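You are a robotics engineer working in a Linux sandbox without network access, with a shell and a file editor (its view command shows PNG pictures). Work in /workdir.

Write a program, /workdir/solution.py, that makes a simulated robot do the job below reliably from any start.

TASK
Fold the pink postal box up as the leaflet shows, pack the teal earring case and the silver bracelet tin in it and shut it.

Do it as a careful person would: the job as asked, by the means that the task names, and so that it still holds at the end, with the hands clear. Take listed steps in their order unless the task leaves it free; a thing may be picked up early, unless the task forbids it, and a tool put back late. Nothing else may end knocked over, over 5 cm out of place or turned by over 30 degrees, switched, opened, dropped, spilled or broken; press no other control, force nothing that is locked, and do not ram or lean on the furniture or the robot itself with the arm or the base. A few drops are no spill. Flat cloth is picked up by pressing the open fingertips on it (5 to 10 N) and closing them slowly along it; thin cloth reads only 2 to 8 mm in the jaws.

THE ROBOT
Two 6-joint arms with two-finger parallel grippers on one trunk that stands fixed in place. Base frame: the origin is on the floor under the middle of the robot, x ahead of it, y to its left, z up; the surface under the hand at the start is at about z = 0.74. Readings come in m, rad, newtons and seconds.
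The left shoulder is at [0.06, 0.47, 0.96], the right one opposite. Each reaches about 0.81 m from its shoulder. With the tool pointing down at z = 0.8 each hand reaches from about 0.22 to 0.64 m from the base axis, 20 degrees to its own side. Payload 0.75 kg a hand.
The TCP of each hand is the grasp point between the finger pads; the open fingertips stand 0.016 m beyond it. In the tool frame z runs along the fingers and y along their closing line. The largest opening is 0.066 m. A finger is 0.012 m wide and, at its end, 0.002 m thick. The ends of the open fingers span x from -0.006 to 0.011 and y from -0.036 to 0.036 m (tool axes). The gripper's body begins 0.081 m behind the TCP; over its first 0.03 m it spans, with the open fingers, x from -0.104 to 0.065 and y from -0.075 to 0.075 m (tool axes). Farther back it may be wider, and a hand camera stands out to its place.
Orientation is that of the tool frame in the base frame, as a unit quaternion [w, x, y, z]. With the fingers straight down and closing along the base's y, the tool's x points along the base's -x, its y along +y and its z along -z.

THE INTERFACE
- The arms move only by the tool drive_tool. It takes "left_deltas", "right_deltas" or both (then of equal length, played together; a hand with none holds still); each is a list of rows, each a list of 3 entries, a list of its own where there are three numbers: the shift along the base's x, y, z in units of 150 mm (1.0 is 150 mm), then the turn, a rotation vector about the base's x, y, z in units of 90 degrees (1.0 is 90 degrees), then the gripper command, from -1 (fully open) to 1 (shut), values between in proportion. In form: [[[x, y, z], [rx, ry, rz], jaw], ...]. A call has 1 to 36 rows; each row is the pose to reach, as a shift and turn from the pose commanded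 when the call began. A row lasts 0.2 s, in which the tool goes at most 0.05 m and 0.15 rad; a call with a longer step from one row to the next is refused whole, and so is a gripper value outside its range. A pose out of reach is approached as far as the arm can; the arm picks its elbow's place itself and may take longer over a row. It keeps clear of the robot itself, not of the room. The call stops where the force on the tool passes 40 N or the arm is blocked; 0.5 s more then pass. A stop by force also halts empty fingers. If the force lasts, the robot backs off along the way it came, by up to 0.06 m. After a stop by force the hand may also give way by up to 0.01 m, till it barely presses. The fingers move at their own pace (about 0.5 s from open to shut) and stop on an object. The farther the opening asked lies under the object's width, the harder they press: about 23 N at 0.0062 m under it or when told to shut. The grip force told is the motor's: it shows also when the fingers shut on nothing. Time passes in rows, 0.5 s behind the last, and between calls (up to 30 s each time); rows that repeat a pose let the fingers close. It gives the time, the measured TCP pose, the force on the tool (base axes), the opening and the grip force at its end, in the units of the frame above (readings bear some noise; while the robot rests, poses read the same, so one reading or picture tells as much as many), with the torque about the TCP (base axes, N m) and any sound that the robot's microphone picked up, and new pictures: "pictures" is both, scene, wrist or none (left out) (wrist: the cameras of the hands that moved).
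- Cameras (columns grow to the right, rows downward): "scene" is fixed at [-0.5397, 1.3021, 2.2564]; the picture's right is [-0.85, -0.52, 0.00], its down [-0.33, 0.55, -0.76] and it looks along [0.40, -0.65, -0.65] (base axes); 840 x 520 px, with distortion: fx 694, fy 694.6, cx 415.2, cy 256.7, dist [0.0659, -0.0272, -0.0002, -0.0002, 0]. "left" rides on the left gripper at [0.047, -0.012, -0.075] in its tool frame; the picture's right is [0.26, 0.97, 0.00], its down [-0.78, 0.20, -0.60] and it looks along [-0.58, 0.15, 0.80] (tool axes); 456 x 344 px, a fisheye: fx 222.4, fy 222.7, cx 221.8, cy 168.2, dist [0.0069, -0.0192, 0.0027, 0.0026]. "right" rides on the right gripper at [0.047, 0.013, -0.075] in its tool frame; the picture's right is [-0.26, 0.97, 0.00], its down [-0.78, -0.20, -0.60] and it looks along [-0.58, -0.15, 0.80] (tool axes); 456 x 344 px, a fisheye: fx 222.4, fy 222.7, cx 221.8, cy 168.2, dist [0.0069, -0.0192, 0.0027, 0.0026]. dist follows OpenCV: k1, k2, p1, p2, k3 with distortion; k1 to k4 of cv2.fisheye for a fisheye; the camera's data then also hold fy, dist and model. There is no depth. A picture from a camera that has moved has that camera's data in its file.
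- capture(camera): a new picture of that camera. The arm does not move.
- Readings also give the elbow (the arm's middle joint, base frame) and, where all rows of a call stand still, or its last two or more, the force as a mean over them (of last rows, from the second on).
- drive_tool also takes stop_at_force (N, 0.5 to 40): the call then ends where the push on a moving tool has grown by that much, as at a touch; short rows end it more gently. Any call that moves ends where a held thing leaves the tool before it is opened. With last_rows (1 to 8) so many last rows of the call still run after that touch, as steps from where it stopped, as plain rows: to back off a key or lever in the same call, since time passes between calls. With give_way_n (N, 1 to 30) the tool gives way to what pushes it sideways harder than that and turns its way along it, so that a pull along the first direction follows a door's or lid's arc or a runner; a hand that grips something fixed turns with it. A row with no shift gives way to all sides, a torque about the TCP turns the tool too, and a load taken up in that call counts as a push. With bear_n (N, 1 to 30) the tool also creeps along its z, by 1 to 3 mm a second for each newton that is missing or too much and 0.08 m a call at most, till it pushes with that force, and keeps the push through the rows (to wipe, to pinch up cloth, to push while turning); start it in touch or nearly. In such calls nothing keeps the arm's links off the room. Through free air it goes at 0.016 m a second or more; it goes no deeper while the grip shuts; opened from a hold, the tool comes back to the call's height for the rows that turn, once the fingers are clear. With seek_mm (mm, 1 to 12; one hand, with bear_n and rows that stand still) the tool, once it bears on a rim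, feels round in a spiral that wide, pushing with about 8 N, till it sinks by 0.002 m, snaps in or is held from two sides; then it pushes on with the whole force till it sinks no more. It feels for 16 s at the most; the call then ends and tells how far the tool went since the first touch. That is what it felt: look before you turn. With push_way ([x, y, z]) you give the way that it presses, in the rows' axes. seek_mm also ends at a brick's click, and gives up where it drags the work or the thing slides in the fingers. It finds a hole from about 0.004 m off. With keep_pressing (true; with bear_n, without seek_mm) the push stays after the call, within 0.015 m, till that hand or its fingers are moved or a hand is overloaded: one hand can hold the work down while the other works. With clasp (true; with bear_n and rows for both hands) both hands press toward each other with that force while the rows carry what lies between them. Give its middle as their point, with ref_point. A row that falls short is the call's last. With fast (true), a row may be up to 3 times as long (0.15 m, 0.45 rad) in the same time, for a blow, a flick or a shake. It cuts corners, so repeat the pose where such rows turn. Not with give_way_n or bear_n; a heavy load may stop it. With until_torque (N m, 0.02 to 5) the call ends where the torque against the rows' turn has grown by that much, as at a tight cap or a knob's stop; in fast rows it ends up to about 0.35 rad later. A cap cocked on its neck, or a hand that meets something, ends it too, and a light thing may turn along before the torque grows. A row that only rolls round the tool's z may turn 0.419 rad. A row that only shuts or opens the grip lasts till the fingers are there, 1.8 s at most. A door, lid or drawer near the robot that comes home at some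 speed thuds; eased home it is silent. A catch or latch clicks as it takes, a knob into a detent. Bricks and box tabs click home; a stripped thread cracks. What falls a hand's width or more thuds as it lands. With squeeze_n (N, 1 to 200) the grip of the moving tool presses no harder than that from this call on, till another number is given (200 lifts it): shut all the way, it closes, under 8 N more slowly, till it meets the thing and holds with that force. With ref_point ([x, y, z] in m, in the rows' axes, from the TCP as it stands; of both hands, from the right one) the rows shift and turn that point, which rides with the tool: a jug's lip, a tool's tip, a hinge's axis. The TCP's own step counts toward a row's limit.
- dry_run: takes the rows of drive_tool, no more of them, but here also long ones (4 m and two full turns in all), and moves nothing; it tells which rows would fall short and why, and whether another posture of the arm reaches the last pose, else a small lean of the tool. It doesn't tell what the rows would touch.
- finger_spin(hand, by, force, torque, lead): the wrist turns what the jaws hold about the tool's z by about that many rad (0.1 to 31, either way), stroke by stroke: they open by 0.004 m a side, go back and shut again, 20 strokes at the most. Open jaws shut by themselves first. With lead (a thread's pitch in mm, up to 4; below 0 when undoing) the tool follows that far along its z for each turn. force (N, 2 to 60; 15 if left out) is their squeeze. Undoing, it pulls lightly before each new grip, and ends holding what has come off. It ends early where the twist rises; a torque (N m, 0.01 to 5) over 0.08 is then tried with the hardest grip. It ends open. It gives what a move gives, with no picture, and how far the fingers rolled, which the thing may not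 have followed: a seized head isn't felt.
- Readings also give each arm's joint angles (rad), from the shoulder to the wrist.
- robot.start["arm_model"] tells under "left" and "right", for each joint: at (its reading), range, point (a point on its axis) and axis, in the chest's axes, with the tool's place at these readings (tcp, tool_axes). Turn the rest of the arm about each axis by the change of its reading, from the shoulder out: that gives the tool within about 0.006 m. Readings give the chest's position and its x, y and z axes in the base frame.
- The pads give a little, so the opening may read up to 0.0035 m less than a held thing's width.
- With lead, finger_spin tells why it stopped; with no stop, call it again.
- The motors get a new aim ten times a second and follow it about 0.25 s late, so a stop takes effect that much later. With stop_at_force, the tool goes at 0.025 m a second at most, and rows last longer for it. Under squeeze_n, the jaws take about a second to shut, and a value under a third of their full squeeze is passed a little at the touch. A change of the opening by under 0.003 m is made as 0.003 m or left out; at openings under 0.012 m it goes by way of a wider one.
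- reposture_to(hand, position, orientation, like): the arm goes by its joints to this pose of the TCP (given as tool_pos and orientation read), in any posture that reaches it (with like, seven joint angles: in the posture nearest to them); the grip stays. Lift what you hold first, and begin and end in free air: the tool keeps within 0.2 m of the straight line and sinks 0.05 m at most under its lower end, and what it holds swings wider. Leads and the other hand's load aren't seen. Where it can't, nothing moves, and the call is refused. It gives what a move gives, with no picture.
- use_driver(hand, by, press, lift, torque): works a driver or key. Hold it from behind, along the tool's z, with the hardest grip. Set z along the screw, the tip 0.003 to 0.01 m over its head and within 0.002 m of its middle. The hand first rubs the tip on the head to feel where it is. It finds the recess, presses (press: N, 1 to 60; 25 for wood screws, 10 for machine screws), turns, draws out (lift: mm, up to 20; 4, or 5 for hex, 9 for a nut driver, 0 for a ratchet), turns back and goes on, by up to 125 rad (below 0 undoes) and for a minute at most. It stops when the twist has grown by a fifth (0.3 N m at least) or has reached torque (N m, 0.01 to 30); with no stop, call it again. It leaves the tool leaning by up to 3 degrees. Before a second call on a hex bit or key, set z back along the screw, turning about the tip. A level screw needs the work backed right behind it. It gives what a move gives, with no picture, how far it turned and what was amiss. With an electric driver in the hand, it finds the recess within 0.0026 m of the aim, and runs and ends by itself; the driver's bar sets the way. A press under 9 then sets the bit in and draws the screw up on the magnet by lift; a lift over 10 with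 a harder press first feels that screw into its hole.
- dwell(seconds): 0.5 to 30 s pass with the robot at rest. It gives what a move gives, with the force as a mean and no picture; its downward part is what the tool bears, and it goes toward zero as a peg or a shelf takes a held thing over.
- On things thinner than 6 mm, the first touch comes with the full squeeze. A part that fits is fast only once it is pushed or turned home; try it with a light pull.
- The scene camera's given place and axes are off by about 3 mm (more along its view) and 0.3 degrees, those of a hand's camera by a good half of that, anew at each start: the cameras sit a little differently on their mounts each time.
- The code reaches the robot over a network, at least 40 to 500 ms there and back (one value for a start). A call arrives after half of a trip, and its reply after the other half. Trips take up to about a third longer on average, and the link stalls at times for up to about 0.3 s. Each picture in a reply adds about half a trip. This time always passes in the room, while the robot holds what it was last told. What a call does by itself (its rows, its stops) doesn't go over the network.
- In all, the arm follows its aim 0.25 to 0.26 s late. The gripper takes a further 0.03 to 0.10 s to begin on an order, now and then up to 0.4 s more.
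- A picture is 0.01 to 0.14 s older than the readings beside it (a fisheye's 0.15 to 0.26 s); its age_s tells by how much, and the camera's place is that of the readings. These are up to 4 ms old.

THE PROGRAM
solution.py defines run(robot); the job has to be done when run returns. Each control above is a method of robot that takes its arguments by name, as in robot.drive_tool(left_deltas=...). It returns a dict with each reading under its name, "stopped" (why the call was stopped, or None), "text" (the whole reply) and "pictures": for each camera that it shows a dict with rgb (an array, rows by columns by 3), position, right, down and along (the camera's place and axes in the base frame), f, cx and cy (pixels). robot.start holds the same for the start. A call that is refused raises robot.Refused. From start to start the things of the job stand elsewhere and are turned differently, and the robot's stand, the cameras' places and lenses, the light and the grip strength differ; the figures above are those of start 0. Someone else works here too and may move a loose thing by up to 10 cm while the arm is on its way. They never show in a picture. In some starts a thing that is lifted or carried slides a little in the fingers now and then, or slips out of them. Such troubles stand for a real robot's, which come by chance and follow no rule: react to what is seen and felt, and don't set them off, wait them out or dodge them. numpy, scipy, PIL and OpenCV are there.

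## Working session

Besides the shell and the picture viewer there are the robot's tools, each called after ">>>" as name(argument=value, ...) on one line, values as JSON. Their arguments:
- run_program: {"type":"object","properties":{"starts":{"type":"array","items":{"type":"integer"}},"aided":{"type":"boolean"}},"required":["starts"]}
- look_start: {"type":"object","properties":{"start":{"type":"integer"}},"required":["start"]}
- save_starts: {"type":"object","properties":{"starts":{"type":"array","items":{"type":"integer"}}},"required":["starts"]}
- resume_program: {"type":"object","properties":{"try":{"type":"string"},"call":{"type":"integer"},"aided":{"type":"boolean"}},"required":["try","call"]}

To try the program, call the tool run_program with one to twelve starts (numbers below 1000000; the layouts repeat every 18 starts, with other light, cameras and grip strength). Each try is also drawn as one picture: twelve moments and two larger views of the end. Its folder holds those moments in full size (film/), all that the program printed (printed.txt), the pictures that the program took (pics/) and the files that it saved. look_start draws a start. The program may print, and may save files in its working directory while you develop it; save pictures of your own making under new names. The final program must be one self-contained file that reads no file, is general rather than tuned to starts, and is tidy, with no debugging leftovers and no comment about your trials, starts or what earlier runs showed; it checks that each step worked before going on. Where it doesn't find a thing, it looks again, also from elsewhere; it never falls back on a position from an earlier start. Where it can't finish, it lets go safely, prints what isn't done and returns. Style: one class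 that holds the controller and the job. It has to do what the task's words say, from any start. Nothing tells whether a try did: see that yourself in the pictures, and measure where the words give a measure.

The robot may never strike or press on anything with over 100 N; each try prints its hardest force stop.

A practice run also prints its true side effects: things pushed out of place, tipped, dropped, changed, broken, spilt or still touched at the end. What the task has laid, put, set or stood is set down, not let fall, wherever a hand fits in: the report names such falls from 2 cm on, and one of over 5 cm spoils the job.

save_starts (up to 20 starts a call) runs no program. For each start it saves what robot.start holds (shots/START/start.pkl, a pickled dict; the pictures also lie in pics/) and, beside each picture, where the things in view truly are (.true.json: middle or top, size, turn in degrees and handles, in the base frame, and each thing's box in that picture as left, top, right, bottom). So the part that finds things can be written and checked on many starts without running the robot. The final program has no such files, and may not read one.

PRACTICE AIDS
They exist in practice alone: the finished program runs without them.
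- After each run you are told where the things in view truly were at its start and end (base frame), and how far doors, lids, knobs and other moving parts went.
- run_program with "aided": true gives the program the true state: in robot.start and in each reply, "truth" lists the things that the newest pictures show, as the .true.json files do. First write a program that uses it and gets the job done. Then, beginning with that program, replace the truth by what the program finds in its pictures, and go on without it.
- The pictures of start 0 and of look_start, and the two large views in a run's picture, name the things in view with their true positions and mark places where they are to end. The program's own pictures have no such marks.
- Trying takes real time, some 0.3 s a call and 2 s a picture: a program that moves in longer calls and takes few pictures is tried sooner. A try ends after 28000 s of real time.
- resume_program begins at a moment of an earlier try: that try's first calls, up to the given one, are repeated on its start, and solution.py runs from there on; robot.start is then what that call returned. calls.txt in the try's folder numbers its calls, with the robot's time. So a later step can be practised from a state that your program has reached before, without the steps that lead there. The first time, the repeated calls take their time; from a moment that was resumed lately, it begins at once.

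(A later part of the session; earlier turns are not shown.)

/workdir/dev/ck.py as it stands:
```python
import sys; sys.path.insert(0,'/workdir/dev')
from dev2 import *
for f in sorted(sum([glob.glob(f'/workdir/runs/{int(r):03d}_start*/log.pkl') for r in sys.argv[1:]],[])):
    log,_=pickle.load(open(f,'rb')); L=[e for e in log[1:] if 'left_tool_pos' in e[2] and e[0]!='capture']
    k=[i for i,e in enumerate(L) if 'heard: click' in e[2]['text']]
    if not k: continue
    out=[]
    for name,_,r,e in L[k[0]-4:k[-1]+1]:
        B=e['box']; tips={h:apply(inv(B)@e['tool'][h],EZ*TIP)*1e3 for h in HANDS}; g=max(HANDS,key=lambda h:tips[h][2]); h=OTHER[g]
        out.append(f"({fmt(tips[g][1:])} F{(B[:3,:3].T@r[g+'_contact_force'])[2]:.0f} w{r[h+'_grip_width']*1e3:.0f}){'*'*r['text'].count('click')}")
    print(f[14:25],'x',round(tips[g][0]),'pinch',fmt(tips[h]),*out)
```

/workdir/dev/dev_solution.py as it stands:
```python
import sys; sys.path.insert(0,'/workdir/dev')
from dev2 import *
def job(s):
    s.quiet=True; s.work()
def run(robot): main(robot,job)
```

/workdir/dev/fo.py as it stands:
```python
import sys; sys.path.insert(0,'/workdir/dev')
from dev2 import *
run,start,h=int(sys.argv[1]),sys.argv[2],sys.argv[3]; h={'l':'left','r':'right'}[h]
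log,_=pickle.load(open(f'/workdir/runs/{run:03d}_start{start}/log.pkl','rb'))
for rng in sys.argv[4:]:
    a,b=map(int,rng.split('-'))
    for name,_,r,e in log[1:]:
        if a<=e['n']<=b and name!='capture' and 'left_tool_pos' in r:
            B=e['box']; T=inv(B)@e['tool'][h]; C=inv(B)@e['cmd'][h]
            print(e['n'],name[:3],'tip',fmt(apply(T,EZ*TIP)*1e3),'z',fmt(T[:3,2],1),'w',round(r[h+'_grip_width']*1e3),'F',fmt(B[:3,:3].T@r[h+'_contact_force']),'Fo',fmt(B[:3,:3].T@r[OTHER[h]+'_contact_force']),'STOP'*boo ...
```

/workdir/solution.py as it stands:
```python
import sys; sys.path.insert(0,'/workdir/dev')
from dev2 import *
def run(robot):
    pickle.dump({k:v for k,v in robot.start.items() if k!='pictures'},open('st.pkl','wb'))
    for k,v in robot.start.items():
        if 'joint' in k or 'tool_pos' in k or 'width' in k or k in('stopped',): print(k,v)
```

```bash
cd /workdir; python3 dev/fo.py 93 122 r 249-262 303-313 369-383| cut -c1-70; python3 dev/fo.py 93 122 l 263-284 385-396 | cut -c1-70; python3 dev/ck.py 91 93
```

```text
249 dri tip 33,-87,84 z -0.3,0.7,-0.7 w 54 F -3,-7,2 Fo 1,0,21 
250 dri tip 32,-63,83 z -0.3,0.7,-0.7 w 54 F -3,-8,3 Fo 1,-0,20 
251 dri tip 32,-51,76 z -0.3,0.6,-0.7 w 54 F -2,-7,4 Fo 1,-1,20 
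252 dri tip 32,-42,67 z -0.3,0.5,-0.8 w 53 F -3,-11,4 Fo 0,-0,20 
253 dri tip 32,-45,69 z -0.3,0.5,-0.8 w 40 F 2,7,0 Fo -0,-0,21 
254 dri tip 32,-51,70 z -0.3,0.6,-0.7 w 26 F 2,6,1 Fo 0,-1,21 
255 dri tip 32,-50,57 z -0.3,0.6,-0.8 w 27 F -2,-5,10 Fo 0,-1,20 
256 dri tip 32,-47,55 z -0.3,0.6,-0.8 w 27 F -3,-10,18 Fo -1,-0,21 
257 dri tip 33,-44,39 z -0.3,0.3,-0.9 w 27 F -2,-6,8 Fo -3,-0,22 
258 dri tip 33,-44,17 z -0.3,0.0,-0.9 w 27 F 1,-0,6 Fo -3,1,22 
259 dri tip 32,-52,17 z -0.3,0.0,-0.9 w 8 F 3,10,-0 Fo -3,1,23 
260 dri tip 32,-52,17 z -0.3,0.0,-0.9 w 8 F 2,5,0 Fo -2,0,22 
261 dri tip 32,-53,17 z -0.3,0.0,-0.9 w 8 F 3,6,0 Fo 12,-3,-5 
262 dri tip 32,-53,17 z -0.3,0.0,-0.9 w 8 F 2,5,1 Fo -11,8,-1 
303 dri tip 15,-54,61 z -0.5,0.5,-0.7 w 26 F 4,7,-4 Fo -1,-3,20 
304 dri tip 16,-55,48 z -0.5,0.5,-0.7 w 25 F -2,-6,7 Fo -1,-2,21 
305 dri tip 16,-53,40 z -0.5,0.5,-0.7 w 24 F -2,-4,7 Fo -0,-2,20 
306 dri tip 15,-49,34 z -0.5,0.3,-0.8 w 27 F -2,-8,4 Fo -0,-2,20 
307 dri tip 16,-48,13 z -0.5,0.0,-0.9 w 27 F -4,-11,3 Fo -0,-2,21 
308 dri tip 16,-55,13 z -0.5,-0.0,-0.9 w 8 F -0,5,-9 Fo -1,-2,22 
309 dri tip 15,-55,12 z -0.5,-0.0,-0.9 w 8 F -1,0,-3 Fo 1,-2,20 
310 dri tip 14,-57,13 z -0.5,-0.0,-0.9 w 8 F 1,3,-1 Fo -1,-1,-4 
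311 dri tip 14,-57,14 z -0.5,-0.0,-0.9 w 8 F 1,2,0 Fo 8,-4,-2 
312 dri tip 14,-57,14 z -0.5,-0.0,-0.9 w 8 F 0,4,-0 Fo 0,-2,0 
313 dri tip 20,-57,14 z -0.5,-0.0,-0.9 w 8 F 0,2,-1 Fo -7,3,1 
369 dri tip 29,-63,60 z -0.3,0.6,-0.7 w 49 F -3,-8,2 Fo 5,-2,20 
370 dri tip 29,-44,62 z -0.3,0.5,-0.8 w 54 F -3,-9,2 Fo 5,-3,20 
371 dri tip 29,-50,58 z -0.3,0.5,-0.8 w 40 F 4,7,-3 Fo 4,-2,22 
372 dri tip 29,-55,58 z -0.3,0.6,-0.7 w 26 F 4,8,-5 Fo 4,-1,21 
373 dri tip 29,-55,47 z -0.3,0.5,-0.8 w 25 F -1,1,0 Fo -1,1,2 STOP
374 rep tip 29,-55,47 z -0.3,0.5,-0.8 w 25 F -1,1,0 Fo 4,-2,19 
375 rep tip 29,-55,47 z -0.3,0.5,-0.8 w 26 F -1,-3,4 Fo 3,-3,21 
376 dri tip 29,-55,47 z -0.3,0.5,-0.8 w 25 F -1,-3,3 Fo 3,-2,21 
377 dri tip 29,-53,40 z -0.3,0.5,-0.8 w 24 F -2,-4,6 Fo 3,-2,20 
378 dri tip 28,-49,33 z -0.3,0.3,-0.9 w 27 F -4,-9,3 Fo 5,-3,21 
379 dri tip 29,-49,13 z -0.3,0.0,-0.9 w 27 F -3,-10,4 Fo 3,-2,20 
380 dri tip 28,-56,11 z -0.3,-0.0,-0.9 w 8 F 3,13,-9 Fo 0,-2,19 
381 dri tip 28,-56,11 z -0.3,-0.0,-0.9 w 8 F -1,0,-0 Fo 1,-3,20 
382 dri tip 28,-57,12 z -0.3,-0.0,-0.9 w 8 F 2,3,0 Fo -0,0,-4 
383 dri tip 28,-57,12 z -0.3,-0.0,-0.9 w 8 F 1,3,-0 Fo 0,1,-5 
263 dri tip -61,-47,124 z 0.4,0.1,-0.9 w 0 F 2,-1,-1 Fo 1,3,-0 
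264 dri tip -61,-45,71 z 0.3,0.1,-0.9 w 0 F -5,3,-0 Fo 1,3,-1 
265 dri tip -60,-46,72 z 0.4,0.1,-0.9 w 0 F 0,0,-1 Fo -1,-0,0 
266 dri tip -63,-48,71 z 0.3,0.1,-0.9 w 0 F -1,1,-2 Fo 0,1,0 
267 dri tip -64,-48,64 z 0.3,0.1,-0.9 w 0 F -5,4,4 Fo 0,0,0 
268 dri tip -64,-48,63 z 0.3,0.1,-0.9 w 0 F 2,-1,9 Fo -0,1,-0 
269 dri tip -67,-47,58 z 0.3,0.1,-0.9 w 0 F 1,0,5 Fo 1,-1,-0 
270 dri tip -72,-42,48 z 0.3,0.1,-0.9 w 0 F -6,7,3 Fo -1,-3,-1 
271 dri tip -63,-50,75 z 0.4,0.1,-0.9 w 0 F 9,-6,-2 Fo -2,-3,0 
272 dri tip -65,-47,71 z 0.3,0.1,-0.9 w 0 F -5,2,-2 Fo -2,-4,-1 
273 dri tip -61,-46,73 z 0.4,0.1,-0.9 w 0 F -5,2,-2 Fo -0,-3,-0 
274 dri tip -65,-45,57 z 0.3,0.1,-0.9 w 0 F -1,1,1 Fo -1,-2,-0 
275 dri tip -58,-47,78 z 0.4,0.1,-0.9 w 0 F 7,-5,-1 Fo -1,-3,1 
276 dri tip -58,-49,78 z 0.4,0.1,-0.9 w 0 F -8,6,-0 Fo -0,-3,1 
277 dri tip -61,-50,72 z 0.4,0.1,-0.9 w 0 F -9,6,0 Fo -1,-1,-0 
278 dri tip -62,-49,64 z 0.3,0.1,-0.9 w 0 F 2,-1,8 Fo -1,-2,-0 
279 dri tip -65,-47,59 z 0.3,0.1,-0.9 w 0 F -2,1,1 Fo -1,-1,-0 
280 dri tip -66,-46,56 z 0.3,0.1,-0.9 w 0 F 1,2,5 Fo 1,2,-0 
281 dri tip -61,-51,72 z 0.4,0.1,-0.9 w 0 F 10,-6,-2 Fo 1,1,1 
282 dri tip -60,-51,140 z 0.4,0.1,-0.9 w 0 F 10,-7,0 Fo 0,-0,-1 
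283 dri tip -61,-51,140 z 0.4,0.1,-0.9 w 0 F 8,-6,-0 Fo 0,-1,-6 
284 dri tip -363,329,320 z -0.0,0.0,-1.0 w 0 F -1,-1,0 Fo 0,1,-5 
385 dri tip -70,-60,68 z 0.1,-0.1,-1.0 w 0 F -3,1,-0 Fo 2,3,1 
386 dri tip -68,-61,69 z 0.1,-0.1,-1.0 w 0 F 3,-2,-1 Fo 1,3,0 
387 dri tip -65,-60,72 z 0.1,-0.1,-1.0 w 0 F 2,-2,-2 Fo 0,3,-1 
388 dri tip -69,-59,63 z 0.1,-0.1,-1.0 w 0 F -2,1,5 Fo 0,3,1 
389 dri tip -69,-59,63 z 0.1,-0.1,-1.0 w 0 F -4,0,9 Fo 0,2,-1 
390 dri tip -69,-58,62 z 0.1,-0.1,-1.0 w 0 F -0,0,7 Fo 3,5,0 
391 dri tip -69,-58,62 z 0.1,-0.1,-1.0 w 0 F -2,1,11 Fo 3,6,-1 
392 dri tip -70,-58,62 z 0.1,-0.1,-1.0 w 0 F -1,0,12 Fo 0,2,0 
393 dri tip -69,-58,62 z 0.1,-0.1,-1.0 w 0 F 4,-3,17 Fo 0,2,0 
394 dri tip -70,-57,61 z 0.1,-0.1,-1.0 w 0 F 5,-2,16 Fo -2,-5,1 
395 dri tip -67,-60,75 z 0.1,-0.1,-1.0 w 0 F 4,-3,-1 Fo -1,-4,1 
396 dri tip -67,-58,143 z 0.1,-0.1,-1.0 w 0 F -3,1,-1 Fo -1,-4,1 
091_start26 x 63 pinch -31,-57,18 (-54,125 F-0 w9) (-53,72 F-0 w9) (-55,71 F0 w9) (-52,65 F-2 w9) (-53,64 F9 w9)**
091_start36 x 62 pinch -32,-53,17 (-56,70 F-0 w9) (-52,65 F-2 w9) (-51,61 F4 w9) (-52,61 F10 w9) (-51,60 F10 w15)**
091_start38 x 59 pinch -15,-53,17 (-62,123 F-1 w9) (-60,71 F-0 w9) (-59,62 F5 w9) (-59,62 F7 w9) (-57,61 F7 w15)**
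091_start39 x 62 pinch -30,-53,19 (-55,122 F1 w9) (-54,69 F0 w9) (-55,70 F-1 w9) (-54,63 F5 w9) (-54,62 F10 w9)**
091_start41 x -61 pinch 33,-52,17 (-55,71 F-0 w8) (-52,69 F-1 w8) (-52,63 F6 w8) (-52,63 F7 w8) (-50,62 F8 w16)**
091_start47 x 65 pinch -31,-54,15 (-57,70 F-0 w9) (-56,68 F-1 w9) (-55,63 F7 w9) (-56,63 F12 w9) (-55,62 F11 w15)**
091_start49 x 59 pinch -30,-51,17 (-61,71 F-2 w9) (-61,76 F-1 w9) (-59,67 F4 w9) (-59,67 F10 w9) (-58,66 F9 w15)**
093_start10 x -57 pinch 31,-53,18 (-52,71 F-1 w8) (-53,71 F0 w8) (-53,66 F8 w9) (-53,66 F13 w9) (-52,65 F13 w15)**
093_start12 x -70 pinch 31,-53,17 (-58,62 F7 w14) (-58,62 F11 w14) (-58,62 F12 w8) (-58,62 F17 w8) (-57,61 F16 w16)**
093_start51 x 59 pinch -29,-53,16 (-61,72 F-0 w8) (-62,73 F1 w8) (-62,64 F5 w8) (-62,64 F7 w8) (-61,63 F8 w16)**
093_start76 x -58 pinch 32,-50,16 (-52,68 F-1 w8) (-54,72 F-1 w8) (-51,62 F5 w8) (-51,62 F7 w8) (-51,61 F9 w16)**
```

```bash
cd /workdir; python3 dev/fo.py 93 122 l 313-352 | cut -d' ' -f1,4,10,12 | tr '\n' '|'; echo; python3 dev/fo.py 93 122 r 313-352 | cut -d' ' -f1,4,8 | tr '\n' '|'
```

```text
313 -65,-56,69 -7,3,1 0,2,-1|314 -65,-57,69 -4,3,1 2,1,-0|315 -66,-58,63 -2,0,6 1,3,-0|316 -66,-58,63 -2,2,11 1,2,-1|317 -66,-58,62 1,-0,10 -0,-3,-2|318 -66,-58,61 -5,2,11 -0,-2,-1|319 -67,-57,62 2,-2,13 -2,-2,-0|320 -67,-58,62 3,-0,17 -1,-2,-0|321 -67,-57,62 9,-4,18 -1,-5,1|322 -67,-57,62 8,-3,14 -0,-5,2|323 -67,-57,61 -5,2,19 0,-5,0|324 -65,-58,70 9,-6,-1 -0,-1,1|325 -66,-57,68 0,1,-0 -1,-0,0|326 -65,-54,64 10,-5,-1 0,-1,0|327 -65,-53,73 3,-1,-1 1,-1,0|328 -68,-52,63 -4,3,6 0,-1,0|329 -68,-52,62 -7,3,6 -0,-0,0|330 -69,-53,62 -5,4,7 0,-0,0|331 -69,-53,62 -4,4,10 -1,-0,-0|332 -69,-52,62 0,0,12 0,1,0|333 -69,-52,62 6,-3,18 2,1,-0|334 -69,-53,62 3,-2,16 1,5,0|335 -70,-53,62 -2,1,12 0,4,0|336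 -70,-53,61 -0,0,18 -0,4,0|337 -67,-56,75 3,-1,-1 0,1,-0|338 -66,-56,74 -9,5,0 -0,2,1|339 -63,-61,69 7,-5,0 1,2,0|340 -67,-58,65 12,-7,-1 1,2,-1|341 -69,-58,62 -2,2,4 1,2,-0|342 -69,-58,62 0,0,8 0,2,-0|343 -69,-58,62 5,-3,10 -2,-6,-2|344 -69,-58,62 -2,1,14 -1,-6,-1|345 -69,-58,62 -0,-1,13 1,4,0|346 -69,-58,62 -1,1,18 1,4,0|347 -69,-58,62 -2,-0,17 1,-2,1|348 -69,-58,62 2,-2,14 1,-1,0|349 -69,-58,61 -1,1,22 0,-1,-0|350 -70,-58,69 -4,3,-3 1,0,-0|351 -67,-59,139 3,-1,-1 -1,-5,1|352 -67,-59,139 2,-1,-1 -1,-1,-5|
```

```bash
cd /workdir && ls && ls dev src bak && mkdir -p bak/10 && cp -r src bak/10/ && cp dev/dev_solution.py solution.py && wc -l src/*
```

```text
bak
d.sh
dev
e.sh
pics
runs
s.sh
shots
snaps
solution.py
src
start0
bak:
1
2
3
4
5
6
7
8
9
old_shut.py

dev:
__pycache__
_all.py
a1.py
a2.py
a3.py
a4.py
a5.py
a6.py
a7.py
a8.py
assemble.py
base0.py
ck.py
core.py
dev2.py
dev_solution.py
devbase.py
e1.py
e2.py
ed.py
ev.py
ew.py
f1.py
f2.py
f3.py
f4.py
fit0.py
fo.py
fs.py
fv.py
i1.py
it.py
jt.py
kin.py
land.pkl
layouts.pkl
lk.py
off.py
ov.py
p1.py
pb.py
pl.py
q.py
q2.py
s1.py
s2.py
s3.py
s4.py
sh.py
sviews.pkl
t1.py
t2.py
t3.py
t4.py
tl.py
tq.py
tr.py
trace.py
util.py
viz.py
w1.py
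w2.py
xl.py

src:
a_head.py
a_view.py
a_wmatch.py
b_arm.py
c_plan.py
d_fold.py
e_look.py
e_pack.py
e_shut.py
f_job.py
z_run.py
  221 src/a_head.py
  198 src/a_view.py
   41 src/a_wmatch.py
  224 src/b_arm.py
  206 src/c_plan.py
  286 src/d_fold.py
  238 src/e_look.py
  135 src/e_pack.py
  115 src/e_shut.py
   94 src/f_job.py
    4 src/z_run.py
 1762 total
```

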